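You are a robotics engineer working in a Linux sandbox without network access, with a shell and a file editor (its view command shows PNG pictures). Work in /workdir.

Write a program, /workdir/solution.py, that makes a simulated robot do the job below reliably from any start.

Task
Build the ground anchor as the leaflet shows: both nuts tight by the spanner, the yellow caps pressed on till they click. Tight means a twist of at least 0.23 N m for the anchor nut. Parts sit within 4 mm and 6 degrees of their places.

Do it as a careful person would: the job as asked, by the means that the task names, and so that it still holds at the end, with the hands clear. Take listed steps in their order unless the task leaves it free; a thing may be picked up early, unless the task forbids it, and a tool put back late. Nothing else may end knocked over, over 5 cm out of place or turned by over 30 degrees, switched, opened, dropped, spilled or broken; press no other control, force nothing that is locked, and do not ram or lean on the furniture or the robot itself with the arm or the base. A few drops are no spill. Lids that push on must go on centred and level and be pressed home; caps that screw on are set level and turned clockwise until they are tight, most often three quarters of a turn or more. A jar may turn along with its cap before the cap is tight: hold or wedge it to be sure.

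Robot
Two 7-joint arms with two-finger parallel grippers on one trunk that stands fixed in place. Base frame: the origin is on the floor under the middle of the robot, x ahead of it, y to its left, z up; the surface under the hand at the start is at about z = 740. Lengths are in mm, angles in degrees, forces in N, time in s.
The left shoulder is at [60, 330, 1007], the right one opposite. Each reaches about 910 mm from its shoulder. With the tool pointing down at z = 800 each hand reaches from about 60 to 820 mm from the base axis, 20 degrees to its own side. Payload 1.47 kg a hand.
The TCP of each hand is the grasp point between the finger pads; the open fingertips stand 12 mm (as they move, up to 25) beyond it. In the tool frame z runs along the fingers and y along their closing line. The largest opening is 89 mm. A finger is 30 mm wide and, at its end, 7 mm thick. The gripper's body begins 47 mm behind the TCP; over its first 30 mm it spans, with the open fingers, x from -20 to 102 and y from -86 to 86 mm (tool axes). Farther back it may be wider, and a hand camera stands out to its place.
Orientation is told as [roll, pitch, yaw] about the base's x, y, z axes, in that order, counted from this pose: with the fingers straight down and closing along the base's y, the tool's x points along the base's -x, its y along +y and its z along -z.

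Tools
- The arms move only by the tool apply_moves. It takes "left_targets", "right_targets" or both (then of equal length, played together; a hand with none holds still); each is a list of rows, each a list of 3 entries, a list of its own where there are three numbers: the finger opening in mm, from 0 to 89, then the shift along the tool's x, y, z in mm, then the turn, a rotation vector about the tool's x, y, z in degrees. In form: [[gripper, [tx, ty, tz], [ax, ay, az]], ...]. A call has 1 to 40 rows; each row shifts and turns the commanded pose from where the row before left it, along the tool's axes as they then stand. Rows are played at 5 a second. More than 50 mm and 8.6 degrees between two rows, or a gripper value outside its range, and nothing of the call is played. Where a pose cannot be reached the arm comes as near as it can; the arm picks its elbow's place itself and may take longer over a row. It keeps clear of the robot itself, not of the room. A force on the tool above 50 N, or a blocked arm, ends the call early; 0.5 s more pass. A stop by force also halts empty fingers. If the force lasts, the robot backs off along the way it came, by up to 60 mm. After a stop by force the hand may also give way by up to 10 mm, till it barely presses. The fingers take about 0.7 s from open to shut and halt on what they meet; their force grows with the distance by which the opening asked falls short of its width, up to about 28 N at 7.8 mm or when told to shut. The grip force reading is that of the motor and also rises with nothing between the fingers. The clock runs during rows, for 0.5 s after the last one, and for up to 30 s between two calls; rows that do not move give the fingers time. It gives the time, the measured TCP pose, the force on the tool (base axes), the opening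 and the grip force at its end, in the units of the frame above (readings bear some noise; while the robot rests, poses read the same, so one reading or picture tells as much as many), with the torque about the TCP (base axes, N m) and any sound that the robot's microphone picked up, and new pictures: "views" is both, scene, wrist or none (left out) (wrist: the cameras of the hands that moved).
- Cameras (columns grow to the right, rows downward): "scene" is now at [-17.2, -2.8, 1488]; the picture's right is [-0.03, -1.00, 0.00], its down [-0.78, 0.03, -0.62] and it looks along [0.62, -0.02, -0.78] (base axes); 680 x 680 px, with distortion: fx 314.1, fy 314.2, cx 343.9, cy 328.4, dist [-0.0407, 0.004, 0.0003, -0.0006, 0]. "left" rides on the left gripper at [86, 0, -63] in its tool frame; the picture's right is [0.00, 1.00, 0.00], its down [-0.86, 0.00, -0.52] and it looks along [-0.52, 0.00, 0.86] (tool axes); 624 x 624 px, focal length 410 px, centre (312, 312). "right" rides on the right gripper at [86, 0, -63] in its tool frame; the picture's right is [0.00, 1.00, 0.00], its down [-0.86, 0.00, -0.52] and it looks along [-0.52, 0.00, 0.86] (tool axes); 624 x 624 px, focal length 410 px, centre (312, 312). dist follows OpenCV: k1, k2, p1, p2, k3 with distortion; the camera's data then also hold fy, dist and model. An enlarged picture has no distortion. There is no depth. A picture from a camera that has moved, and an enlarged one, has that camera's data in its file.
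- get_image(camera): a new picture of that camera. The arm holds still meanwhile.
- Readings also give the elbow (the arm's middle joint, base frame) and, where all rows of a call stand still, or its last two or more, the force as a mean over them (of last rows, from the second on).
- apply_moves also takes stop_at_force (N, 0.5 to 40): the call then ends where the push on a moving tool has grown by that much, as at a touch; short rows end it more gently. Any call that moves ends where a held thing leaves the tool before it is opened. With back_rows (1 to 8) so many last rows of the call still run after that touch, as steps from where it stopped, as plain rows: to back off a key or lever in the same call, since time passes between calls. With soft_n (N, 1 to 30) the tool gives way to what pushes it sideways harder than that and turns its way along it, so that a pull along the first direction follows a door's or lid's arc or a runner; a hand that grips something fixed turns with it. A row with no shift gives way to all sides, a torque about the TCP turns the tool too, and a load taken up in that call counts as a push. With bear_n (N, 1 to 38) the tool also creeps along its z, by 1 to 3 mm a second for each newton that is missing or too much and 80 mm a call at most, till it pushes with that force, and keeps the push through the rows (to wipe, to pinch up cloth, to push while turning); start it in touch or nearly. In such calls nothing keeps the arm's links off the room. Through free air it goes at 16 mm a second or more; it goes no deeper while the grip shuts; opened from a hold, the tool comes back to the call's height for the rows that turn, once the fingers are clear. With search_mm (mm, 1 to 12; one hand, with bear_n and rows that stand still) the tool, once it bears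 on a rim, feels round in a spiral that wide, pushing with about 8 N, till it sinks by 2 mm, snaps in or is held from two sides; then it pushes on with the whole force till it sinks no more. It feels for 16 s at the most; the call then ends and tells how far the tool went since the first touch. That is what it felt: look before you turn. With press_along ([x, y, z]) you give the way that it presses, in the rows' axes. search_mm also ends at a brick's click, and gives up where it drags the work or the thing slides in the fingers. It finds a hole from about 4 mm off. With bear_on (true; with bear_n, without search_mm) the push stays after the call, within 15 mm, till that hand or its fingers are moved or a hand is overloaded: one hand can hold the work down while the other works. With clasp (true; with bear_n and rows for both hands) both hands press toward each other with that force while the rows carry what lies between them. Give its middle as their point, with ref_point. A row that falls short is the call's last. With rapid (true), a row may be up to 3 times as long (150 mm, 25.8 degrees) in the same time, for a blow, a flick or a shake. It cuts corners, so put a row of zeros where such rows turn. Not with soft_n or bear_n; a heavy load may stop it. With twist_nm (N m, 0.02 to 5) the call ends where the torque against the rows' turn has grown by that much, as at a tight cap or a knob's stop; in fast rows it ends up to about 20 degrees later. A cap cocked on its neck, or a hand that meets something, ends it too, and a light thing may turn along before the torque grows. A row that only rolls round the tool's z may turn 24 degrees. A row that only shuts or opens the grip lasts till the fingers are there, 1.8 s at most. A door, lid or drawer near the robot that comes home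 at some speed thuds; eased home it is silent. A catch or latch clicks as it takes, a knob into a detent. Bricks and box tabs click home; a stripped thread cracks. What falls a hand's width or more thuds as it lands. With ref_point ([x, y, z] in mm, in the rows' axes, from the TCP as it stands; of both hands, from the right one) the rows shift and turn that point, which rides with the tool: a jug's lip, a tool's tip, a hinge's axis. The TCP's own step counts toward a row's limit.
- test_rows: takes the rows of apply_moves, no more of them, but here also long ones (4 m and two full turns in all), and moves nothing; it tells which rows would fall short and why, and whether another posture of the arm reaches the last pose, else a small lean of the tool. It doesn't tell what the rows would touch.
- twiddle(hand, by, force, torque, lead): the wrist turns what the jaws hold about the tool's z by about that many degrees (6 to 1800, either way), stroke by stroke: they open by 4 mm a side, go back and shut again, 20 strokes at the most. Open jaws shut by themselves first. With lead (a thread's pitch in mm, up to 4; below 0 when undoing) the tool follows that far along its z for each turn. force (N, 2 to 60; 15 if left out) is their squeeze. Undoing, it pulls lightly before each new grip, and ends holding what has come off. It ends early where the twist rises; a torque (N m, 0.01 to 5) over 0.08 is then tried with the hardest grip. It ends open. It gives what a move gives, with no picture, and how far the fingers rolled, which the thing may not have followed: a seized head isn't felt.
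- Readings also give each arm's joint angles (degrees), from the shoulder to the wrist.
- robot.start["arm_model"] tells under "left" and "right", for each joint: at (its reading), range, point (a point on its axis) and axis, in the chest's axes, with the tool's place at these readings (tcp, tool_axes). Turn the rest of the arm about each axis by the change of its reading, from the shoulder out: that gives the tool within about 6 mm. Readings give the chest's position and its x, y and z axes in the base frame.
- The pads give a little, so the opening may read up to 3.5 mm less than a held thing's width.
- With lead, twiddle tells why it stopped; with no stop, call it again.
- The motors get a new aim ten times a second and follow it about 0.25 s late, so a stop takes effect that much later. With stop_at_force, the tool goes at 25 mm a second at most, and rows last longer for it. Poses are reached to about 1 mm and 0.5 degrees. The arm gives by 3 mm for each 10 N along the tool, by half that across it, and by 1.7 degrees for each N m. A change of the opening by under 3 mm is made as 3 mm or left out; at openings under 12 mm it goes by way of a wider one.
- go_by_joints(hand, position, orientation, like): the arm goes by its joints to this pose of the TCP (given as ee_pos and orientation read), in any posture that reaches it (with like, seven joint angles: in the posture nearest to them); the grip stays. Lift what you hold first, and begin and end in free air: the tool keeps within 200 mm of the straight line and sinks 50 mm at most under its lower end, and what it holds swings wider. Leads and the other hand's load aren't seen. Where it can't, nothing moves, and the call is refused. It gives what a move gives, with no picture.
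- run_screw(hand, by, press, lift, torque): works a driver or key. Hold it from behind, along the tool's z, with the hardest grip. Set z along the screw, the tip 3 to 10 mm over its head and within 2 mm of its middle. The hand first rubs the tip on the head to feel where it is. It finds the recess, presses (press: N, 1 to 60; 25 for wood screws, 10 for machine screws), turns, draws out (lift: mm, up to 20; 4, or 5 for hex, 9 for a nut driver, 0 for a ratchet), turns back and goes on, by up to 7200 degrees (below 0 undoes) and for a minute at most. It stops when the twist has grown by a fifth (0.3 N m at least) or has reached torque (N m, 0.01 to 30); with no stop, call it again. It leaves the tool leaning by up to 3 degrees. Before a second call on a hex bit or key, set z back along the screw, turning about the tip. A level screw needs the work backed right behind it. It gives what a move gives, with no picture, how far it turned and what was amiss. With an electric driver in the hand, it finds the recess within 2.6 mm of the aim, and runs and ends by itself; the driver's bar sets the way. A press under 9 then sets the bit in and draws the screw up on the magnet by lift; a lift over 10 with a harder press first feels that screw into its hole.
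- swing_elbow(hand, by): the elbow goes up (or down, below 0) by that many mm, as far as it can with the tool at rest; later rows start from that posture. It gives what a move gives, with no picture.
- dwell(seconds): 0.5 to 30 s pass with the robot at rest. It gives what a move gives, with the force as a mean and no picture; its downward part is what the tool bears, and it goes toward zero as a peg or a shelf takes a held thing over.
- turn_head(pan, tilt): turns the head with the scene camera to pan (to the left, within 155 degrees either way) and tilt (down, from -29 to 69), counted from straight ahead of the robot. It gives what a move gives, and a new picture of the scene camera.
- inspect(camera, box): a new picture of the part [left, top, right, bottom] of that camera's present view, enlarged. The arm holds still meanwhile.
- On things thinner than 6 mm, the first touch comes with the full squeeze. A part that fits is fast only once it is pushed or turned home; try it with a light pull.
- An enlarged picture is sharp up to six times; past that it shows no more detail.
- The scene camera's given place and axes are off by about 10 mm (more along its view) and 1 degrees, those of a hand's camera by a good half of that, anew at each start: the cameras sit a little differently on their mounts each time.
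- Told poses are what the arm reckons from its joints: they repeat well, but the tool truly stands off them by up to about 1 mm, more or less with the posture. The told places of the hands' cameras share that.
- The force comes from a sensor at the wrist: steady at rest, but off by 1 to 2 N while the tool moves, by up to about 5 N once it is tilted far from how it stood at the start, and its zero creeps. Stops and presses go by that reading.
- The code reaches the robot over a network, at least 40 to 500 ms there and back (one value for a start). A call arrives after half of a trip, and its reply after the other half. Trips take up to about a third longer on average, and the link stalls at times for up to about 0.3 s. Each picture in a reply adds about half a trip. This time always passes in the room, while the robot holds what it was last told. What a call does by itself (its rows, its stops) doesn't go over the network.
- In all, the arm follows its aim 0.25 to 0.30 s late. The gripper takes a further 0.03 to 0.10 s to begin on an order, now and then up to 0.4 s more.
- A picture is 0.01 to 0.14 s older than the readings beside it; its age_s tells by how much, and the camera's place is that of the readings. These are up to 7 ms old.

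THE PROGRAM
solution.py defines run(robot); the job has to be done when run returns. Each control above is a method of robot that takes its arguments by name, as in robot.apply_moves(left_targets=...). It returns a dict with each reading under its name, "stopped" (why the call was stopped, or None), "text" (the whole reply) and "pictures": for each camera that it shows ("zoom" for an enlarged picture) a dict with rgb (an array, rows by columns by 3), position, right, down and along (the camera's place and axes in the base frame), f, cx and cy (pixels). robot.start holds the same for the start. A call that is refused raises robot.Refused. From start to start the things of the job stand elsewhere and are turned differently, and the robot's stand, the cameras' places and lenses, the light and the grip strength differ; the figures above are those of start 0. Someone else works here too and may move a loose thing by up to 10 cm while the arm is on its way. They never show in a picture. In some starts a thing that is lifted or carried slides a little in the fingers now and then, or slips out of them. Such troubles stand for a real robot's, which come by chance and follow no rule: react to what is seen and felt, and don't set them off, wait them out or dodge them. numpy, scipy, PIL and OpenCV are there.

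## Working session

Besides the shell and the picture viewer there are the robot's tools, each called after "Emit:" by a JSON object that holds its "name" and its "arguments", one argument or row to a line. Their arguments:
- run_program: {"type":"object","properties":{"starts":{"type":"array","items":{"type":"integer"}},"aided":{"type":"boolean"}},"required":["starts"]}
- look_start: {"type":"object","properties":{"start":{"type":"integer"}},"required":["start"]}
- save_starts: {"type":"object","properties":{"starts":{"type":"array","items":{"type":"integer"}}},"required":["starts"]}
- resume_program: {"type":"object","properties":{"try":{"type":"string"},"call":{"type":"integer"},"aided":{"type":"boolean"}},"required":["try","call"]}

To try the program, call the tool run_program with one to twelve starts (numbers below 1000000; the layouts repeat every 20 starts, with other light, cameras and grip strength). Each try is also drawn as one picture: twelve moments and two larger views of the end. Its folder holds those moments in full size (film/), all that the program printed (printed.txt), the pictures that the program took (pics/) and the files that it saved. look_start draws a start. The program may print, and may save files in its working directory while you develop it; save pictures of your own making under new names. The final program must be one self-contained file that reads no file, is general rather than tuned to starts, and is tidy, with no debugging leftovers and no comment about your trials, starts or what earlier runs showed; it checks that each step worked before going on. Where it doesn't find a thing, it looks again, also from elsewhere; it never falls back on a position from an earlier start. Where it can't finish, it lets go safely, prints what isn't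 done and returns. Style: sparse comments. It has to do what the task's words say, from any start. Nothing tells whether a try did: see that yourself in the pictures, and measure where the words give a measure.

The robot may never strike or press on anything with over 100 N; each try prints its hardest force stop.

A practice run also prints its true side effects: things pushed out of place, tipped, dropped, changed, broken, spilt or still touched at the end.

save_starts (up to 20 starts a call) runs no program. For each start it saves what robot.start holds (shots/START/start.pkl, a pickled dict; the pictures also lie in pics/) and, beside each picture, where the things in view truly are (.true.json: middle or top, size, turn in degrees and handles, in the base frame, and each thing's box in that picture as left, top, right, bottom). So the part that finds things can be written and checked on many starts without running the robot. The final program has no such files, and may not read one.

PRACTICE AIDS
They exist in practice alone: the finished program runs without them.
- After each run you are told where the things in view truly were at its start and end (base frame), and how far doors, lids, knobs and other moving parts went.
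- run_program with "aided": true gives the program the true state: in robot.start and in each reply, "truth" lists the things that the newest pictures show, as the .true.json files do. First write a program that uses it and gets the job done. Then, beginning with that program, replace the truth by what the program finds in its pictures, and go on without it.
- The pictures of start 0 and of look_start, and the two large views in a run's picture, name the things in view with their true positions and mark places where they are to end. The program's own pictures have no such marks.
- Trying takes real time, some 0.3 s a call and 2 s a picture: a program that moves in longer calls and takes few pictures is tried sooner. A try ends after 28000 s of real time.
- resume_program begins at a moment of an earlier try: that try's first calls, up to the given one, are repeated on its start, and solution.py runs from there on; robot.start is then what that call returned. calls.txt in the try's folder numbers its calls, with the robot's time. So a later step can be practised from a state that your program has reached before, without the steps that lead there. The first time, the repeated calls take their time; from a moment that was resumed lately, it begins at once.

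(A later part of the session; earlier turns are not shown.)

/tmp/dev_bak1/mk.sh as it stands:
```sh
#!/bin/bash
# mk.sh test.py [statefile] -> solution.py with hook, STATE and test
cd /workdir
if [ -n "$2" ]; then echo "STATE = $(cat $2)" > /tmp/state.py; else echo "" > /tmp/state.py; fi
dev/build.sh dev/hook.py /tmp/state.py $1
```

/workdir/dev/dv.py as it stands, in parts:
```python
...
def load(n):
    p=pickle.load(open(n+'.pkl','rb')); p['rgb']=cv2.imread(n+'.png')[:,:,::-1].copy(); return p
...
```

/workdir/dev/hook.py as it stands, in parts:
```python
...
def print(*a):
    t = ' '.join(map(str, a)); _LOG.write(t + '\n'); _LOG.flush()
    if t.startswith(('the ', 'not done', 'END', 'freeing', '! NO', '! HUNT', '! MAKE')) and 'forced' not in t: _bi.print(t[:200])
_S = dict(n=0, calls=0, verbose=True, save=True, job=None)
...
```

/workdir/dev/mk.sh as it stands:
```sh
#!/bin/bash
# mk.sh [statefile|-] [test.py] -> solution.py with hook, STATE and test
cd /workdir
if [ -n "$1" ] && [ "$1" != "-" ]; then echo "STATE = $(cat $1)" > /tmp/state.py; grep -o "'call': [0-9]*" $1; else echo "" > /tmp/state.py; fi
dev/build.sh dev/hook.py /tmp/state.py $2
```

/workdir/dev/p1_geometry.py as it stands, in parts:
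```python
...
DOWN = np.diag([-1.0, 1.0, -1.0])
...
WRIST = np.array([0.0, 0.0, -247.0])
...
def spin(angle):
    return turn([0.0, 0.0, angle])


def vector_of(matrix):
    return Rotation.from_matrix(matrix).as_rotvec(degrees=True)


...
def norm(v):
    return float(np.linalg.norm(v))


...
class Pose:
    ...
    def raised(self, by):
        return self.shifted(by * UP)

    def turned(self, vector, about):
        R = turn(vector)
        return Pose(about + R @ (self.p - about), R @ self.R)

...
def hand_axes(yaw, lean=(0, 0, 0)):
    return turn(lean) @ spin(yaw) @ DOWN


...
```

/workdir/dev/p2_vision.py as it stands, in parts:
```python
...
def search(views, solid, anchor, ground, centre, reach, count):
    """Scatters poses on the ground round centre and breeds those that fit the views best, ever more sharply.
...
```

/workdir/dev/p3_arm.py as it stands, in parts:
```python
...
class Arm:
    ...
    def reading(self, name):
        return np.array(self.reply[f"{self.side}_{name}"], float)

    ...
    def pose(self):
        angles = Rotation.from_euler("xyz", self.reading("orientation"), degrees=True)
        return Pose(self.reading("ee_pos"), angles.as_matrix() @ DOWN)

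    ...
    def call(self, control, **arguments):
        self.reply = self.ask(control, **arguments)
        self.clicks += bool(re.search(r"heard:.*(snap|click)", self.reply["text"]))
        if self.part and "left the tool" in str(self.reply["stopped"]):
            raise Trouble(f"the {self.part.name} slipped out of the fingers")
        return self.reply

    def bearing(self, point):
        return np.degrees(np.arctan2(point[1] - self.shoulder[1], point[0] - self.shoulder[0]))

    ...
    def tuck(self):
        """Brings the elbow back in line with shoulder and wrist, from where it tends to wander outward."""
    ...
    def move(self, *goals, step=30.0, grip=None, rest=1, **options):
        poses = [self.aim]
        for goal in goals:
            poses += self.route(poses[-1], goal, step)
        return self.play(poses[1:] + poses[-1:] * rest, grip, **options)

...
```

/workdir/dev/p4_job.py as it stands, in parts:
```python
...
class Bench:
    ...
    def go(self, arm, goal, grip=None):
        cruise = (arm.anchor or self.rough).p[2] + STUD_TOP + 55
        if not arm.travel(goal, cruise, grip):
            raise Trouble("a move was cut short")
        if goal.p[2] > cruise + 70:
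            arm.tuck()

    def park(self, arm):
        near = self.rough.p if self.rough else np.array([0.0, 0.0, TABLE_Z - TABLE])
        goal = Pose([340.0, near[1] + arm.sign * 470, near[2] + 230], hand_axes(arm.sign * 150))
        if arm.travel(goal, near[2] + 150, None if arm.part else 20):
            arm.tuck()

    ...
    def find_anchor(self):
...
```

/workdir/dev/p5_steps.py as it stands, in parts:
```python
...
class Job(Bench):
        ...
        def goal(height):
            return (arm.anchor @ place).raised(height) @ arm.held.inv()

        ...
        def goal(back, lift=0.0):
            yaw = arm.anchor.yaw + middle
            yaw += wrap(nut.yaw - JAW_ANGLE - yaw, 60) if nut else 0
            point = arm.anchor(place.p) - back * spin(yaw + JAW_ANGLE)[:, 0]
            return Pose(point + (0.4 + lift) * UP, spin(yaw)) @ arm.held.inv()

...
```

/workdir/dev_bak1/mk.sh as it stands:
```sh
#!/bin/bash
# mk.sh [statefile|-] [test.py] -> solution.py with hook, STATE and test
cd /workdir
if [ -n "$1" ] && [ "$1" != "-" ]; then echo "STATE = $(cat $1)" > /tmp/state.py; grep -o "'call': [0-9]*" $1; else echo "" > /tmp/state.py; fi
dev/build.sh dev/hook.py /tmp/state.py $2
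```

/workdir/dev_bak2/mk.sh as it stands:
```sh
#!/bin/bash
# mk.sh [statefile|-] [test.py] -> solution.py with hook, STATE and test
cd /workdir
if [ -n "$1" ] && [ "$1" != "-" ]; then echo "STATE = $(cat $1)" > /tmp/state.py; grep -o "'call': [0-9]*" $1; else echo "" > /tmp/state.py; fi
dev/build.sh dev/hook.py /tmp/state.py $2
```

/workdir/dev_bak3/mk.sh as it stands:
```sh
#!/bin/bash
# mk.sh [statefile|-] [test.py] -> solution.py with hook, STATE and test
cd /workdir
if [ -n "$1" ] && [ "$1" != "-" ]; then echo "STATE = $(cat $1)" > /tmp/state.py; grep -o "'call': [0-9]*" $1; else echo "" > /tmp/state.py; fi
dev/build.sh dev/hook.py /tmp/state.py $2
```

```bash
cd /workdir; ls runs | tail -20; d=$(ls -d runs/031*40); ls $d | grep -v '^[vo][0-9]' | head -50; grep -n -E "force on the tool|blocked|wall|STEP|MAKESHIFT|dropped" $d/log.txt | cut -c1-260 | head -80
```

```text
026_start32
026_start35
026_start36
026_start39
027_start26
028_start29
029_start25
030_start32
031_start40
031_start41
031_start43
031_start44
031_start46
031_start47
031_start49
031_start51
031_start53
031_start54
031_start57
031_start58
calls.txt
film
film.png
log.txt
m106.state
m160.state
m177.state
m187.state
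m192.state
m202.state
m207.state
m217.state
m222.state
m245.state
m250.state
m255.state
m260.state
m47.state
m52.state
m57.state
m62.state
m67.state
m72.state
m77.state
m82.state
m87.state
m92.state
pics
printed.txt
s0_0.state
s10_0.state
s10_1.state
s10_2.state
s1_0.state
s2_0.state
s3_0.state
s3_1.state
s3_2.state
s4_0.state
s4_1.state
s5_0.state
s6_0.state
s7_0.state
s8_0.state
s8_1.state
s9_0.state
s9_1.state
s9_2.state
s9_3.state
s9_4.state
5:STEP 0.0 the ring laid in its groove call 23 t 40.8 real 29 cpu 4
32:STEP 1.0 the clamp put on call 42 t 85.8 real 70 cpu 5
60:STEP 2.0 the left washer put on call 83 t 170.8 real 154 cpu 10
85:STEP 3.0 the right washer put on call 101 t 200.7 real 190 cpu 11
98:! dropped washer [ 31. -64.  89.]
101:STEP 3.1 the right washer put on call 112 t 220.5 real 207 cpu 11
121:  MAKESHIFT washer [41.50 -108.34 -38.70 | -0.0 0.0 y-175.6] t0 w 26.0 tool [41.28 -115.64 -16.44 | 0.3 -0.0 y-91.6] pitch 0 call 131
133:  MAKESHIFT washer [36.00 -108.62 -38.70 | -0.0 0.0 y92.7] t0 w 26.0 tool [35.15 -115.59 -16.24 | -0.2 -0.5 y84.9] pitch 0 call 146
146:  MAKESHIFT washer [40.49 -108.16 -38.70 | 0.0 -0.0 y6.7] t0 w 26.0 tool [39.79 -118.42 -16.42 | -0.3 0.0 y86.1] pitch 0 call 162
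158:  MAKESHIFT washer [47.62 -107.73 -38.70 | -0.0 0.0 y124.6] t0 w 26.0 tool [47.42 -113.53 -16.33 | -0.4 -0.2 y-91.3] pitch -0 call 177
171:  MAKESHIFT washer [47.43 -107.98 -38.70 | 0.0 -0.0 y58.3] t0 w 26.0 tool [47.67 -114.66 -16.42 | -0.2 -0.1 y92.4] pitch 0 call 193
184:  MAKESHIFT washer [54.70 -108.62 -38.70 | 0.0 -0.0 y-90.7] t0 w 26.0 tool [54.52 -114.67 -16.15 | -0.7 0.5 y86.7] pitch 1 call 209
197:  MAKESHIFT washer [54.29 -108.59 -38.70 | -0.0 -0.0 y-145.5] t0 w 26.0 tool [54.63 -115.82 -16.44 | -0.2 -0.0 y92.8] pitch 0 call 225
211:  MAKESHIFT washer [48.08 -108.20 -38.70 | 0.0 0.0 y11.5] t0 w 26.0 tool [49.17 -116.73 -16.01 | -1.5 0.1 y-83.4] pitch -2 call 242
224:  MAKESHIFT washer [23.17 -111.45 -38.70 | -0.0 0.0 y159.2] t0 w 26.0 tool [23.44 -116.30 -16.04 | -1.4 0.2 y-88.1] pitch -1 call 258
236:  MAKESHIFT washer [22.42 -111.73 -38.70 | 0.0 -0.0 y-168.1] t0 w 26.0 tool [20.12 -119.61 -15.65 | -3.2 0.9 y73.9] pitch 3 call 273
245:STEP 3.2 the right washer put on call 281 t 678.5 real 616 cpu 82
274:  MAKESHIFT washer [21.88 -111.25 -38.70 | -0.0 0.0 y-20.5] t0 w 26.0 tool [23.61 -120.98 -16.49 | 0.0 -0.0 y100.2] pitch -0 call 311
312:STEP 4.0 the left nut run down call 348 t 844.4 real 770 cpu 100
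325:! dropped nut [19. -6. 89.]
328:STEP 4.1 the left nut run down call 358 t 863.8 real 785 cpu 100
372:STEP 5.0 the right nut run down call 399 t 1076.4 real 1094 cpu 107
407:STEP 6.0 the left nut tightened call 434 t 137.1 real 1348 cpu 112
446:STEP 7.0 the right nut tightened call 468 t 1328.5 real 1426 cpu 117
471:STEP 8.0 the spanner put back call 491 t 1358.0 real 1486 cpu 117
473:! dropped spanner [-123.  -32.   88.]
476:STEP 8.1 the spanner put back call 493 t 1362.6 real 1490 cpu 117
486:  MAKESHIFT spanner [-98.17 -99.23 -33.45 | 4.3 1.0 y-76.0] t4 w 13.5 tool [-113.03 -30.36 -9.22 | 0.1 0.7 y104.0] pitch 4 call 506
520:STEP 9.0 the left cap pressed on call 541 t 1275.3 real 1600 cpu 143
531:! dropped cap [-16. -66.  88.]
534:STEP 9.1 the left cap pressed on call 551 t 1500.9 real 1613 cpu 143
552:  MAKESHIFT cap [-57.78 -132.84 -39.85 | 0.1 -0.4 y-115.9] t180 w 26.0 tool [-66.50 -132.71 -12.47 | -0.4 -25.4 y-0.7] pitch 69 call 568
559:  #576 t1569.5 r apply p[301.4 -113.8 906.2] o[25.4 54.5 -63.3] F[-1.3 -0.6 -0.1] T[0.0 -0.1 -0.16] w25.3/27.7 E[2 -528 1221] J[62 -50 -52 174 44 25 -127] the right forearm leant on something, up to 105 N hardest press of base, trunk or arm so far: 94 N st
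569:STEP 9.2 the left cap pressed on call 583 t 1583.2 real 1682 cpu 154
586:  MAKESHIFT cap [-58.61 -132.43 -39.93 | 0.9 0.2 y168.0] t179 w 26.0 tool [-57.09 -143.27 -11.79 | 25.4 3.8 y94.6] pitch 69 call 599
605:  MAKESHIFT cap [-114.60 -154.86 -39.49 | 1.8 -0.3 y174.4] t178 w 26.0 tool [-120.54 -146.33 -11.43 | -19.5 -13.7 y-61.7] pitch 69 call 621
612:  #629 t1726.3 r apply p[296.3 -215.2 912.9] o[-0.4 69.0 -90.8] F[-1.1 -0.3 -0.8] T[0.07 -0.06 -0.14] w26.0/27.6 E[-85 -543 1157] J[44 -61 -80 169 9 52 -108] the right forearm leant on something, up to 16 N hardest press of base, trunk or arm so far: 94 N 
622:STEP 9.3 the left cap pressed on call 636 t 1739.5 real 1820 cpu 178
639:  MAKESHIFT cap [-113.69 -154.77 -39.58 | 0.7 -1.5 y-68.4] t178 w 26.0 tool [-101.57 -159.25 -12.22 | 10.2 28.8 y161.3] pitch 62 call 652
657:  MAKESHIFT cap [-114.94 -242.70 -39.64 | 2.4 -1.4 y138.4] t177 w 26.0 tool [-111.69 -233.41 -12.29 | -21.2 7.4 y-111.7] pitch 69 call 673
664:  #681 t1872.3 r apply p[333.6 -106.4 910.3] o[-4.8 60.3 -94.9] F[-0.9 -0.6 -0.3] T[0.01 -0.06 -0.11] w25.3/27.7 E[53 -525 1232] J[74 -45 -64 165 44 29 -112] the right forearm leant on something, up to 28 N hardest press of base, trunk or arm so far: 94 N 
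674:STEP 9.4 the left cap pressed on call 688 t 1885.0 real 1953 cpu 203
691:  MAKESHIFT cap [-114.43 -242.91 -39.38 | 1.2 -1.7 y-66.3] t178 w 26.0 tool [-106.89 -237.80 -12.60 | -12.7 18.7 y-145.4] pitch 69 call 704
710:  MAKESHIFT cap [-76.12 -142.43 -29.31 | -88.3 -0.1 y-100.1] t88 w 26.0 tool [-78.11 -137.03 -12.25 | -20.7 -4.5 y-81.3] pitch 67 call 726
759:STEP 10.0 the right cap pressed on call 775 t 2093.7 real 2142 cpu 231
773:! dropped cap [ 34. -40.  82.]
776:STEP 10.1 the right cap pressed on call 792 t 2131.6 real 2169 cpu 236
794:  MAKESHIFT cap [72.74 -151.53 -36.07 | -28.1 20.2 y-53.0] t145 w 26.0 tool [73.84 -153.89 -11.84 | 7.7 1.4 y61.2] pitch 54 call 809
812:  MAKESHIFT cap [-84.57 -183.85 -40.38 | 2.9 0.8 y-124.7] t177 w 26.0 tool [-93.41 -180.60 -11.48 | -9.2 -22.7 y-28.2] pitch 68 call 830
820:  #839 t2265.9 r apply p[342.0 -210.7 820.4] o[-0.2 68.1 -90.4] F[-1.0 0.0 -0.5] T[0.0 -0.05 -0.15] w26.0/28.3 E[87 -527 1228] J[83 -38 -106 158 39 45 -143] the right forearm leant on something, up to 33 N hardest press of base, trunk or arm so far: 94 N s
821:  #840 t2270.6 r apply p[334.2 -209.1 795.4] o[-1.2 67.4 -91.1] F[-1.0 0.1 -0.3] T[-0.03 -0.04 -0.15] w26.0/27.8 E[107 -531 1222] J[90 -39 -113 158 40 42 -147] the right forearm leant on something, up to 85 N hardest press of base, trunk or arm so far: 94 
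829:  MAKESHIFT cap [-76.36 -242.72 -40.07 | 2.9 -1.1 y175.9] t177 w 26.0 tool [-77.55 -231.65 -11.67 | -29.2 -2.7 y-88.2] pitch 62 call 850
846:  MAKESHIFT cap [-75.55 -156.83 -29.33 | 89.7 3.1 y-154.0] t90 w 26.0 tool [-76.12 -153.10 -12.58 | -18.2 -1.1 y-83.6] pitch 70 call 870
873:STEP 10.2 the right cap pressed on call 899 t 2425.3 real 2404 cpu 276
```

```bash
cd /workdir; python3 - <<'E'
import re,glob
for d in sorted(glob.glob('runs/031*')):
    t=open(d+'/log.txt').read()
    r=[];l=[]
    for m in re.finditer(r'#(\d+) t\S+ ([lr]) \S+ p\[(.*?)\].*?E\[(.*?)\] J\[(.*?)\]',t):
        e=[float(x) for x in m.group(4).split()]
        (r if m.group(2)=='r' else l).append((e[1],int(m.group(1)),e))
    cal=re.search(r'CAL left.*\[(\S+ \S+) \S+ \|',t).group(1)
    print(d,cal,'right min',min(r),'left max',max(l))
E
```

```text
runs/031_start40 410.50 70.01 right min (-543.0, 629, [-85.0, -543.0, 1157.0]) left max (547.0, 62, [-68.0, 547.0, 1166.0])
runs/031_start41 461.20 20.21 right min (-414.0, 260, [-86.0, -414.0, 1253.0]) left max (388.0, 23, [40.0, 388.0, 1298.0])
runs/031_start43 410.87 -29.70 right min (-550.0, 408, [-47.0, -550.0, 1177.0]) left max (493.0, 128, [-12.0, 493.0, 1246.0])
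runs/031_start44 410.75 70.60 right min (-419.0, 128, [-23.0, -419.0, 1279.0]) left max (574.0, 350, [-56.0, 574.0, 1131.0])
runs/031_start46 411.11 19.84 right min (-424.0, 295, [-84.0, -424.0, 1250.0]) left max (498.0, 159, [-82.0, 498.0, 1208.0])
runs/031_start47 410.93 18.87 right min (-446.0, 264, [-48.0, -446.0, 1259.0]) left max (517.0, 112, [-1.0, 517.0, 1231.0])
runs/031_start49 411.03 19.71 right min (-526.0, 501, [64.0, -526.0, 1231.0]) left max (490.0, 114, [-9.0, 490.0, 1248.0])
runs/031_start51 511.15 70.14 right min (-369.0, 1, [-85.0, -369.0, 1264.0]) left max (417.0, 112, [22.0, 417.0, 1289.0])
runs/031_start53 410.91 20.25 right min (-575.0, 560, [139.0, -575.0, 1157.0]) left max (434.0, 23, [6.0, 434.0, 1280.0])
runs/031_start54 410.75 70.00 right min (-474.0, 313, [-79.0, -474.0, 1227.0]) left max (471.0, 23, [-1.0, 471.0, 1262.0])
runs/031_start57 411.27 20.13 right min (-468.0, 602, [-61.0, -468.0, 1241.0]) left max (469.0, 23, [18.0, 469.0, 1267.0])
runs/031_start58 411.11 20.02 right min (-425.0, 262, [4.0, -425.0, 1284.0]) left max (530.0, 115, [31.0, 530.0, 1226.0])
```

```bash
cd /workdir; d=runs/031_start40; sed -n 552,566p $d/log.txt | cut -c1-330; sed -n 812,826p $d/log.txt | cut -c1-300;  python3 - <<'E'
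import pickle,json,glob
s=pickle.load(open(glob.glob('/workdir/shots/*/start.pkl')[0],'rb'))
print(json.dumps(s['arm_model'],indent=0).replace('\n',' '))
E
```

```text
  MAKESHIFT cap [-57.78 -132.84 -39.85 | 0.1 -0.4 y-115.9] t180 w 26.0 tool [-66.50 -132.71 -12.47 | -0.4 -25.4 y-0.7] pitch 69 call 568
  #569 t1548.0 r apply p[386.3 -130.3 1021.3] o[0.1 22.2 -90.2] F[-0.5 -0.4 0.0] T[0.02 -0.05 -0.04] w88.7/0.0 E[-9 -374 1293] J[28 -26 -7 137 20 62 -76]
  #571 t1553.2 r apply p[315.5 -62.0 838.4] o[0.1 -25.3 -0.7] F[0.1 -0.3 1.2] T[0.02 0.11 0.02] w35.9/0.1 E[29 -318 1303] J[25 -14 27 159 -39 22 -92]
  #572 t1557.3 r apply p[344.0 -62.8 780.3] o[0.1 -25.3 -0.7] F[0.2 0.0 0.9] T[-0.04 0.1 0.0] w35.9/0.0 E[120 -287 1295] J[16 4 28 151 -74 20 -66]
  #573 t1559.0 r apply p[343.7 -62.3 780.4] o[-0.2 -25.4 -0.7] F[-0.3 -0.6 1.5] T[0.02 0.06 0.03] w25.3/27.5 E[120 -287 1295] J[16 4 28 151 -74 21 -66]
  #574 t1560.6 r apply p[343.8 -62.5 800.4] o[-0.1 -25.4 -0.6] F[-0.1 -0.5 1.0] T[0.03 0.08 0.03] w25.3/28.1 E[94 -294 1300] J[16 -1 29 153 -64 20 -75]
  #575 t1563.7 r apply p[343.8 -62.0 890.1] o[-0.2 -25.3 -0.7] F[0.2 -0.5 0.6] T[0.03 0.09 0.02] w25.3/28.0 E[9 -336 1300] J[29 -19 22 155 -27 29 -108]
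  #576 t1569.5 r apply p[301.4 -113.8 906.2] o[25.4 54.5 -63.3] F[-1.3 -0.6 -0.1] T[0.0 -0.1 -0.16] w25.3/27.7 E[2 -528 1221] J[62 -50 -52 174 44 25 -127] the right forearm leant on something, up to 105 N hardest press of base, trunk or arm so far: 94 N stops so far: 1 stopped in row 21 (right hand): the arm was blocked (forearm
the left cap pressed on: a move was cut short
  #577 t1571.0 r apply p[301.3 -113.6 935.8] o[25.3 54.4 -63.3] F[-0.4 -0.7 -0.9] T[0.1 -0.04 -0.05] w25.3/27.9 E[-29 -523 1215] J[55 -53 -44 174 41 31 -119] hardest press of base, trunk or arm so far: 94 N stops so far: 1
  #578 t1576.3 r apply p[344.1 -62.2 796.9] o[-0.3 -25.5 -0.6] F[0.2 -0.6 0.8] T[0.05 0.08 0.04] w25.3/28.5 E[99 -292 1300] J[9 0 36 153 -66 20 -73] hardest press of base, trunk or arm so far: 94 N stops so far: 1
    v179 cap [352.80 -62.56 769.58 | 0.1 -0.1 y-115.9] sup 0.50 col True tool [-3.88 -0.11 -28.41 | 0.4 25.4 y-115.3]
    v179 cap [355.86 -63.96 769.78 | -0.2 -1.9 y-115.9] sup 0.17 col True tool [-1.02 -1.48 -29.56 | 0.1 23.6 y-115.2]
  #580 t1577.6 r apply p[343.9 -62.2 790.2] o[-0.3 -25.5 -0.6] F[0.0 -0.1 1.0] T[-0.02 0.09 0.0] w25.3/27.6 E[109 -291 1298] J[9 2 36 152 -69 21 -70] hardest press of base, trunk or arm so far: 94 N stops so far: 1
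  #581 t1580.0 r apply p[343.5 -62.0 780.2] o[-0.3 -25.5 -0.5] F[-0.3 0.0 1.5] T[-0.06 0.1 -0.01] w25.3/28.4 E[122 -289 1295] J[9 5 36 151 -74 22 -66] hardest press of base, trunk or arm so far: 94 N stops so far: 1 stopped in row 9 (right hand): touch
  MAKESHIFT cap [-84.57 -183.85 -40.38 | 2.9 0.8 y-124.7] t177 w 26.0 tool [-93.41 -180.60 -11.48 | -9.2 -22.7 y-28.2] pitch 68 call 830
  #831 t2243.4 r apply p[386.2 -128.8 1021.8] o[0.0 21.7 -89.9] F[-0.3 -0.5 0.6] T[-0.01 -0.02 -0.02] w88.7/0.0 E[-8 -372 1294] J[28 -26 -6 136 20 62 -76] hardest press of base, trunk or arm so far: 94 N stops so far: 3
  #833 t2248.1 r apply p[292.9 -99.0 840.6] o[2.9 -24.5 -28.9] F[0.3 0.4 1.5] T[-0.05 0.16 -0.03] w35.9/0.1 E[-1 -330 1298] J[26 -19 31 161 -26 34 -74] hardest press of base, trunk or arm so far: 94 N stops so far: 3
  #834 t2252.1 r apply p[317.3 -109.1 781.3] o[2.9 -24.5 -28.9] F[0.5 0.4 1.2] T[-0.06 0.16 -0.04] w35.9/0.0 E[80 -295 1302] J[12 -3 35 158 -56 26 -53] hardest press of base, trunk or arm so far: 94 N stops so far: 3
  #835 t2253.8 r apply p[317.3 -109.4 781.2] o[2.9 -24.5 -28.9] F[0.6 0.4 1.2] T[-0.05 0.18 -0.05] w26.0/28.3 E[80 -295 1302] J[12 -3 35 158 -56 26 -53] hardest press of base, trunk or arm so far: 94 N stops so far: 3
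  #836 t2255.4 r apply p[317.1 -109.6 801.5] o[3.0 -24.5 -29.0] F[0.4 0.6 1.7] T[-0.08 0.2 -0.06] w26.0/27.5 E[50 -302 1303] J[15 -9 34 160 -45 26 -62] hardest press of base, trunk or arm so far: 94 N stops so far: 3
  #837 t2258.6 r apply p[317.0 -109.0 891.6] o[2.9 -24.4 -28.9] F[-0.1 0.2 1.3] T[-0.05 0.11 -0.03] w26.0/28.1 E[-29 -350 1290] J[27 -26 26 158 -19 41 -87] hardest press of base, trunk or arm so far: 94 N stops so far: 3
  #838 t2263.5 r apply p[342.3 -209.2 913.4] o[0.2 67.6 -89.9] F[-1.1 0.2 -0.6] T[0.0 -0.06 -0.15] w26.0/27.7 E[-2 -505 1240] J[55 -40 -74 160 35 54 -125] hardest press of base, trunk or arm so far: 94 N stops so far: 3
  #839 t2265.9 r apply p[342.0 -210.7 820.4] o[-0.2 68.1 -90.4] F[-1.0 0.0 -0.5] T[0.0 -0.05 -0.15] w26.0/28.3 E[87 -527 1228] J[83 -38 -106 158 39 45 -143] the right forearm leant on something, up to 33 N hardest press of base, trunk or arm so far: 94 N stops so far: 4 stopped in row 5 (right hand)
  #840 t2270.6 r apply p[334.2 -209.1 795.4] o[-1.2 67.4 -91.1] F[-1.0 0.1 -0.3] T[-0.03 -0.04 -0.15] w26.0/27.8 E[107 -531 1222] J[90 -39 -113 158 40 42 -147] the right forearm leant on something, up to 85 N hardest press of base, trunk or arm so far: 94 N stops so far: 5 stopped in row 10 (right h
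  #841 t2272.3 r apply p[334.2 -209.1 795.4] o[-1.2 67.4 -91.1] F[-1.1 0.0 -0.2] T[-0.02 -0.06 -0.17] w40.1/0.0 E[107 -531 1222] J[90 -39 -113 158 40 42 -147] hardest press of base, trunk or arm so far: 94 N stops so far: 5
  #842 t2273.8 r apply p[334.0 -236.4 807.1] o[-1.2 67.4 -91.1] F[-1.4 0.2 -0.2] T[-0.04 -0.08 -0.19] w40.1/0.1 E[89 -519 1235] J[84 -35 -112 156 37 49 -146] hardest press of base, trunk or arm so far: 94 N stops so far: 5
  #843 t2281.9 r apply p[324.6 -262.1 964.2] o[-0.1 0.0 87.6] F[-0.1 -0.1 0.7] T[-0.02 0.02 -0.01] w88.3/0.0 E[-101 -269 1250] J[-14 -44 24 151 17 71 90] hardest press of base, trunk or arm so far: 94 N stops so far: 5
  #845 t2286.3 r apply p[403.0 -158.6 963.8] o[0.1 -0.1 -152.5] F[0.1 -0.3 0.5] T[0.0 0.05 -0.01] w88.3/0.0 E[22 -323 1302] J[10 -17 15 134 5 62 -5] hardest press of base, trunk or arm so far: 94 N stops so far: 5
  #847 t2291.0 r apply p[274.3 -142.8 964.1] o[-0.1 -0.1 -32.5] F[0.1 -0.2 0.5] T[-0.01 0.04 -0.01] w88.3/0.0 E[-46 -417 1271] J[40 -38 1 150 1 67 -107] hardest press of base, trunk or arm so far: 94 N stops so far: 5
{ "left": { "at": [ 28.82, -2.94, 2.85, 108.06, 0.13, 74.89, -148.34 ], "range": [ [ -175.0, 175.0 ], [ -116.0, 118.0 ], [ -175.0, 175.0 ], [ -3.0, 181.0 ], [ -175.0, 175.0 ], [ -95.0, 178.0 ], [ -175.0, 175.0 ] ], "point": [ [ 60.0, 330.0, 0.0 ], [ 60.0, 330.0, 0.0 ], [ 46.8, 337.2, 292.6 ], [ 91.4, 309.7, 295.3 ], [ 390.1, 125.5, 280.8 ], [ 390.1, 125.5, 280.8 ], [ 454.8, 85.7, 183.8 ] ], "axis": [ [ 0.0, 0.0, -1.0 ], [ 0.4821, 0.8761, 0.0 ], [ 0.045, -0.0247, -0.9987 ], [ 0.525, 0.8511, 0.0026 ], [ -0.822, 0.5063, 0.2608 ], [ 0.5245, 0.8514, 0.0004 ], [ -0.0001, -0.0003, 1.0 ] ], "slides": [ false, false, false, false, false, false, false ], "tcp": [ 454.8, 85.8, 34.0 ], "tool_axes": [ [ -1.0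, -0.0004, -0.0001 ], [ -0.0004, 1.0, 0.0003 ], [ 0.0001, 0.0003, -1.0 ] ] }, "right": { "at": [ -60.92, -30.74, 40.34, 117.22, 19.37, 87.29, 154.24 ], "range": [ [ -175.0, 175.0 ], [ -116.0, 118.0 ], [ -175.0, 175.0 ], [ -3.0, 181.0 ], [ -175.0, 175.0 ], [ -95.0, 178.0 ], [ -175.0, 175.0 ] ], "point": [ [ 60.0, -330.0, 0.0 ], [ 60.0, -330.0, 0.0 ], [ -12.8, -199.1, 251.8 ], [ 33.6, -212.7, 272.3 ], [ 356.1, -339.5, 329.3 ], [ 356.1, -339.5, 329.3 ], [ 424.6, -372.5, 232.3 ] ], "axis": [ [ 0.0, 0.0, 1.0 ], [ 0.8739, 0.486, 0.0 ], [ -0.2484, 0.4467, 0.8595 ], [ 0.3956, 0.8567, -0.3309 ], [ 0.8999, -0.4336, -0.0468 ], [ 0.4341, 0.9009, 0.0005 ], [ 0.0006, 0.0002, -1.0 ] ], "slides": [ false, false, false, false, false, false, false ], "tcp": [ 424.7, -372.5, 82.5 ], "tool_axes": [ [ -1.0, -0.0006, -0.0006 ], [ -0.0006, 1.0, 0.0002 ], [ 0.0006, 0.0002, -1.0 ] ] } }
```

View /workdir/runs/031_start40/film.png

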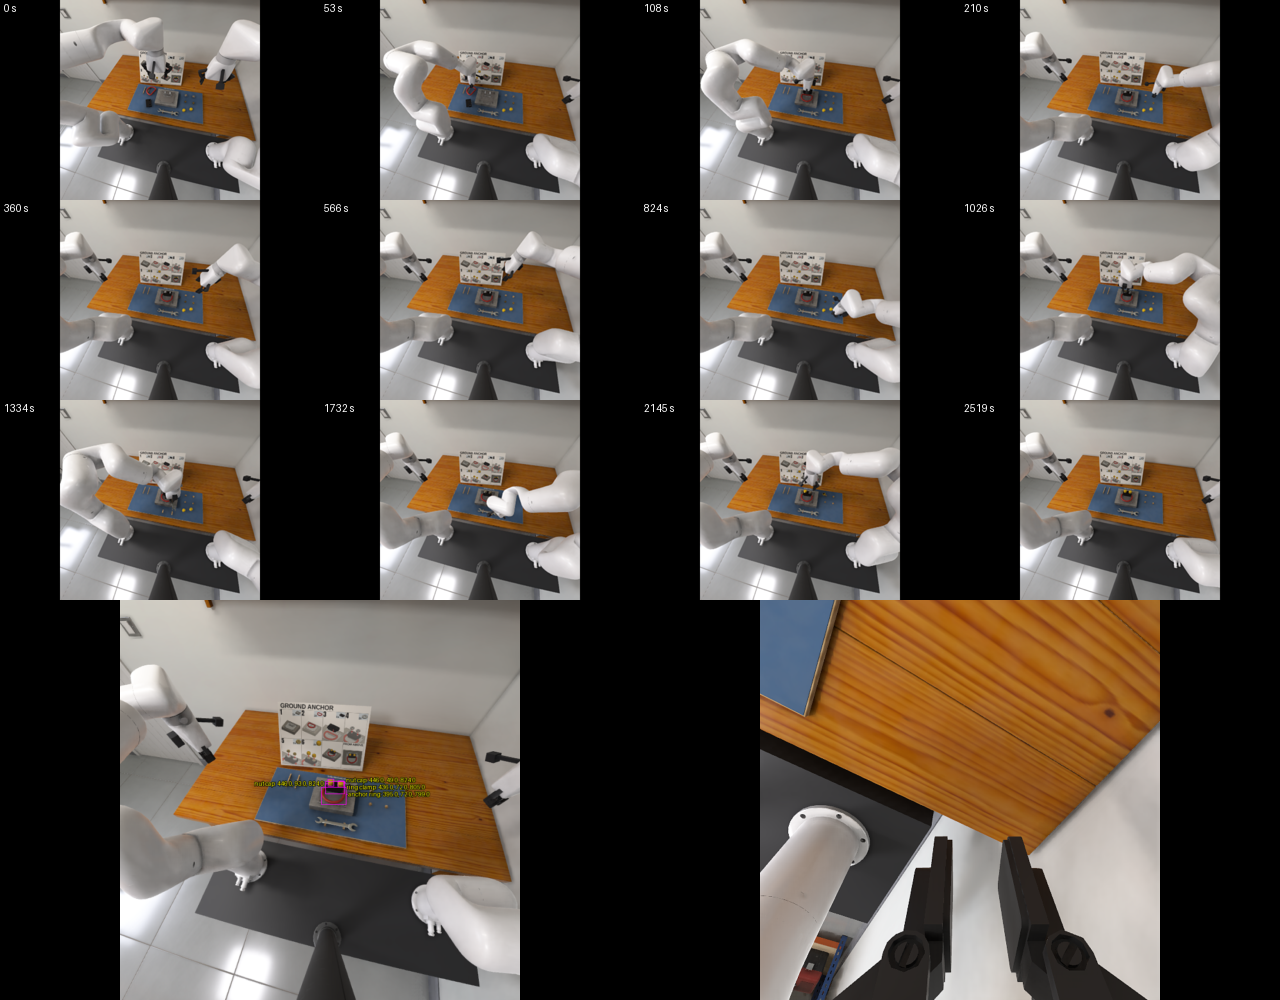

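```bash
cd /workdir; cat > /tmp/kin.py <<'E'
import pickle,glob,numpy as np
exec(open('/workdir/dev/p1_geometry.py').read())
np.set_printoptions(precision=0,suppress=True,linewidth=200)
M=pickle.load(open(glob.glob('/workdir/shots/*/start.pkl')[0],'rb'))['arm_model']
def fk(side,q):
    m=M[side]; T=Pose([0,0,1007]); pts=[]
    for k in range(7):
        pts.append(T(m['point'][k]))
        T=T@Pose().turned(np.array(m['axis'][k])*(q[k]-m['at'][k]),np.array(m['point'][k]))
    return T@Pose(m['tcp'],np.array(m['tool_axes']).T),np.array(pts)
def ik(side,goal,like,w=0.02):
    like=np.array(like,float); r=np.array(M[side]['range'])
    def f(q):
        p,_=fk(side,q); return np.r_[p.p-goal.p,3*vector_of(p.R@goal.R.T),w*(q-like)]
    s=least_squares(f,like,bounds=(r[:,0],r[:,1])); return s.x,norm(f(s.x)[:6])
if __name__=='__main__':
    p,pts=fk('right',[90,-39,-113,158,40,42,-147]); print(p.p,pts)
    for xy in ((334,-210),(300,-110),(440,-330),(520,-200),(400,-360)):
      for yaw in (-90,-65,-45):
        g=Pose([*xy,775],hand_axes(yaw,spin(yaw)@[0,70,0]))
        w=g(WRIST); b=np.degrees(np.arctan2(w[1]+330,w[0]-60))
        q,e=ik('right',g,[b,-10,0,115,0,75,-100]); pts=fk('right',q)[1]
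        print(xy,yaw,q,'err %.1f'%e,'elbow',pts[3],'wrist',pts[4])
E
python3 /tmp/kin.py
```

```text
[ 330. -206.  793.] [[  60. -330. 1007.]
 [  60. -330. 1007.]
 [  60. -514. 1235.]
 [ 108. -530. 1222.]
 [ 293. -410.  948.]
 [ 293. -410.  948.]
 [ 332. -345.  851.]]
(334, -210) -90 [ -29.   22.   11.  151.   67.   69. -171.] err 0.0 elbow [ 202. -399. 1259.] wrist [ 323. -416.  930.]
(334, -210) -65 [ -28.   30.   15.  136.   45.   75. -163.] err 0.0 elbow [ 234. -406. 1236.] wrist [ 402. -407.  928.]
(334, -210) -45 [ -22.   36.   17.  124.   30.   82. -160.] err 0.0 elbow [ 263. -395. 1215.] wrist [ 462. -375.  927.]
(300, -110) -90 [  54.   27.  -47.  159.   99.   89. -175.] err 0.3 elbow [ 188. -218. 1251.] wrist [ 294. -316.  931.]
(300, -110) -65 [  -8.   26.   12.  144.   63.   70. -167.] err 0.0 elbow [ 233. -342. 1249.] wrist [ 372. -304.  929.]
(300, -110) -45 [  -7.   32.   16.  131.   45.   75. -161.] err 0.0 elbow [ 260. -339. 1228.] wrist [ 429. -274.  927.]
(440, -330) -90 [ -47.   36.   17.  124.   48.   75. -156.] err 0.0 elbow [ 218. -476. 1213.] wrist [ 410. -538.  925.]
(440, -330) -65 [ -41.   46.   19.  105.   29.   88. -152.] err 0.0 elbow [ 258. -477. 1174.] wrist [ 496. -534.  923.]
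(440, -330) -45 [ -32.   53.   18.   91.   17.  100. -154.] err 0.0 elbow [ 293. -457. 1142.] wrist [ 564. -501.  924.]
(520, -200) -90 [ -26.   40.   17.  118.   65.   67. -152.] err 0.0 elbow [ 270. -416. 1200.] wrist [ 485. -409.  923.]
(520, -200) -65 [ -25.   52.   21.   96.   39.   82. -144.] err 0.0 elbow [ 305. -424. 1148.] wrist [ 568. -410.  917.]
(520, -200) -45 [ -18.   63.   21.   74.   25.  100. -142.] err 0.0 elbow [ 335. -400. 1096.] wrist [ 637. -382.  916.]
(400, -360) -90 [ -53.   35.   17.  127.   43.   77. -159.] err 0.0 elbow [ 197. -487. 1219.] wrist [ 372. -568.  926.]
(400, -360) -65 [ -45.   43.   18.  111.   25.   89. -156.] err 0.0 elbow [ 238. -487. 1186.] wrist [ 460. -562.  925.]
(400, -360) -45 [ -36.   49.   17.   99.   14.   99. -158.] err 0.0 elbow [ 273. -468. 1162.] wrist [ 527. -527.  926.]
```

```bash
cd /workdir; cp -r dev dev_bak4; cat > /tmp/t.py <<'E'

def run(robot):
    j = Job(robot); a = j.right; _S['verbose'] = False
    j.left.tuck(); a.tuck(); j.find_anchor(); j.park(j.left)
    def show(tag):
        _bi.print(tag, np.round(a.pose.p), 'E', np.round(a.reading('elbow')), 'J', np.round(a.reading('joint angles')), a.reply['stopped'])
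    for xy in ((334, -210), (300, -110), (500, -200)):
        for mode, yaw in (('rows', -45), ('rows', -25), ('joints', -90), ('joints', -50), ('swing', -60)):
            j.go(a, Pose([344, -62, 1000], hand_axes(-90))); a.tuck()
            j.go(a, Pose([344, -62, 890], hand_axes(0, [0, -25, 0])))
            goal = Pose([*xy, 790], hand_axes(yaw, spin(yaw) @ [0, 70, 0]))
            up = goal.raised(140)
            try:
                if mode == 'joints':
                    e = Rotation.from_matrix(up.R @ DOWN).as_euler('xyz', degrees=True)
                    a.call('go_by_joints', hand='right', position=up.p.tolist(), orientation=e.tolist(), like=[float(a.bearing(up(WRIST))), -10, 0, 115, 0, 75, -120])
                    a.aim = a.pose
                else:
                    j.go(a, up)
                show(f'{xy} {mode} {yaw} up  ')
                if mode == 'swing':
                    a.call('swing_elbow', hand='right', by=100); show('   swung')
                a.move(goal.raised(30)); show('    down')
                a.move(up)
            except Trouble as t:
                show(f'{xy} {mode} {yaw} {t}'); a.aim = a.pose
E
dev/mk.sh - /tmp/t.py
```

```text
(no output)
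```

Emit:
{"name": "run_program", "arguments": {
  "starts": [40]
}}

```text
start 40: the program ran to its end; ended at 256 s after 86 calls; force stops 0; side effects: none; picture: runs/032_start40/film.png
truly, at the start (base frame, mm): anchor ring middle [471.0, 238.0, 763.0], turned 157.0 degrees; ring clamp middle [335.0, 220.0, 758.0], turned -158.0 degrees; thick washer middle [480.0, -95.0, 760.0], turned -90.0 degrees; thick washer middle [480.0, -165.0, 760.0], turned -90.0 degrees; anchor nut middle [410.0, -95.0, 761.0], turned -90.0 degrees; nut cap middle [327.0, -89.0, 759.0], turned -117.0 degrees; anchor nut middle [410.0, -165.0, 761.0], turned -90.0 degrees; nut cap middle [348.0, -148.0, 759.0], turned -13.0 degrees; anchor slab middle [413.0, 70.0, 789.0], turned -90.0 degrees; ground anchor board middle [390.0, 70.0, 752.0], turned -90.0 degrees; fitting spanner middle [280.0, 39.0, 764.0], turned -90.0 degrees; anchor leaflet middle [677.0, 175.0, 873.0], turned -85.0 degrees
truly, at the end (base frame, mm): anchor ring middle [471.0, 238.0, 763.0], turned 157.0 degrees; ring clamp middle [335.0, 220.0, 758.0], turned -158.0 degrees; thick washer middle [480.0, -95.0, 760.0], turned -90.0 degrees; thick washer middle [480.0, -165.0, 760.0], turned -90.0 degrees; anchor nut middle [410.0, -95.0, 761.0], turned -90.0 degrees; nut cap middle [327.0, -89.0, 759.0], turned -117.0 degrees; anchor nut middle [410.0, -165.0, 761.0], turned -90.0 degrees; nut cap middle [348.0, -148.0, 759.0], turned -13.0 degrees; anchor slab middle [413.0, 70.0, 789.0], turned -90.0 degrees; ground anchor board middle [390.0, 70.0, 752.0], turned -90.0 degrees; fitting spanner middle [280.0, 39.0, 764.0], turned -90.0 degrees; anchor leaflet middle [677.0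, 175.0, 873.0], turned -85.0 degrees
.] E [ 236. -263. 1238.] J [  32.   31.  -44.  132.   56.  101. -173.] None
(300, -110) rows -45 up   [ 300. -110.  930.] E [ 141. -266. 1286.] J [  64.   13.  -60.  133.   53.  104. -155.] None
    down [ 299. -111.  820.] E [ 203. -188. 1226.] J [  56.   36.  -50.  131.   63.  104. -172.] None
(300, -110) rows -25 up   [ 301. -109.  930.] E [ 170. -192. 1247.] J [  66.   30.  -59.  117.   48.  120. -168.] None
    down [ 300. -110.  820.] E [ 219. -173. 1204.] J [  54.   41.  -43.  117.   51.  109. -175.] None
(300, -110) joints -90 up   [ 300. -110.  930.] E [  -2. -499. 1244.] J [  56.  -43.  -53.  170.   60.   43. -130.] None
    down [ 299. -111.  820.] E [ 140. -470. 1257.] J [ 101.  -29. -101.  164.   77.   43. -164.] None
(300, -110) joints -50 up   [ 299. -110.  929.] E [ 132. -327. 1296.] J [  -6.    4.   12.  138.   50.   93. -149.] None
    down [ 301. -109.  821.] E [ 217. -332. 1260.] J [  -5.   22.   12.  137.   50.   80. -159.] None
(300, -110) swing -60 up   [ 300. -111.  930.] E [ 108. -437. 1281.] J [  88.  -22.  -82.  147.   44.   73. -136.] None
   swung [ 300. -110.  930.] E [ 103. -379. 1297.] J [  81.  -11.  -76.  146.   52.   81. -143.] None
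    down [ 299. -110.  819.] E [ 185. -189. 1237.] J [  62.   33.  -58.  141.   73.  102. -171.] None
(500, -200) rows -45 up   [ 500. -200.  930.] E [ 303. -260. 1164.] J [  25.   51.  -46.   79.   62.  132. -157.] None
    down [ 500. -200.  820.] E [ 328. -254. 1113.] J [  23.   62.  -43.   79.   63.  125. -164.] None
(500, -200) rows -25 up   [ 501. -200.  930.] E [ 329. -318. 1134.] J [   4.   55.   -6.   58.   35.  132. -150.] None
    down [ 500. -199.  820.] E [ 346. -316. 1090.] J [   4.   64.   -5.   59.   32.  122. -156.] None
(500, -200) joints -90 up   [ 500. -201.  930.] E [ 160. -433. 1268.] J [ -64.   22.   56.  128.   56.   68. -134.] None
    down [ 499. -199.  819.] E [ 216. -483. 1209.] J [ -54.   40.   47.  126.   51.   56. -142.] None
(500, -200) joints -50 up   [ 501. -200.  930.] E [ 277. -374. 1206.] J [ -14.   38.   10.   88.   40.  108. -140.] None
    down [ 500. -200.  820.] E [ 311. -378. 1159.] J [ -13.   49.   10.   88.   37.   99. -147.] None
(500, -200) swing -60 up   [ 500. -200.  929.] E [ 278. -254. 1195.] J [  30.   44.  -51.   95.   68.  124. -153.] None
   swung [ 500. -200.  929.] E [ 266. -307. 1221.] J [  13.   35.  -27.   96.   58.  113. -148.] None
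    down [ 501. -200.  820.] E [ 306. -306. 1173.] J [  10.   47.  -23.   96.   59.  106. -156.] None
```

```bash
cd /workdir; head -16 runs/032_start40/printed.txt
```

```text
(334, -210) rows -45 up   [ 334. -210.  930.] E [ 185. -279. 1272.] J [  40.   19.  -50.  124.   43.  112. -164.] None
    down [ 334. -210.  820.] E [ 250. -251. 1222.] J [  32.   35.  -40.  123.   48.  105. -175.] None
(334, -210) rows -25 up   [ 334. -210.  930.] E [ 212. -243. 1248.] J [  42.   28.  -46.  112.   34.  120. -173.] None
    down [ 334. -210.  821.] E [ 262. -259. 1213.] J [  26.   37.  -26.  113.   34.  106. -175.] None
(334, -210) joints -90 up   [ 334. -210.  930.] E [  18. -393. 1295.] J [  26.  -20.  -46.  158.   54.   74. -140.] None
    down [ 333. -210.  820.] E [ 179. -307. 1279.] J [  29.   16.  -48.  154.   72.   86. -169.] None
(334, -210) joints -50 up   [ 334. -210.  930.] E [ 158. -375. 1284.] J [ -40.   12.   31.  129.   36.   99. -150.] None
    down [ 334. -210.  820.] E [ 222. -416. 1241.] J [ -36.   29.   28.  130.   31.   82. -154.] None
(334, -210) swing -60 up   [ 334. -210.  931.] E [ 145. -316. 1292.] J [  38.    8.  -52.  135.   47.  102. -156.] None
   swung [ 334. -210.  931.] E [ 145. -316. 1292.] J [  38.    8.  -52.  135.   47.  102. -156.] None
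    down [ 334. -210.  820.] E [ 236. -263. 1238.] J [  32.   31.  -44.  132.   56.  101. -173.] None
(300, -110) rows -45 up   [ 300. -110.  930.] E [ 141. -266. 1286.] J [  64.   13.  -60.  133.   53.  104. -155.] None
    down [ 299. -111.  820.] E [ 203. -188. 1226.] J [  56.   36.  -50.  131.   63.  104. -172.] None
(300, -110) rows -25 up   [ 301. -109.  930.] E [ 170. -192. 1247.] J [  66.   30.  -59.  117.   48.  120. -168.] None
    down [ 300. -110.  820.] E [ 219. -173. 1204.] J [  54.   41.  -43.  117.   51.  109. -175.] None
(300, -110) joints -90 up   [ 300. -110.  930.] E [  -2. -499. 1244.] J [  56.  -43.  -53.  170.   60.   43. -130.] None
```

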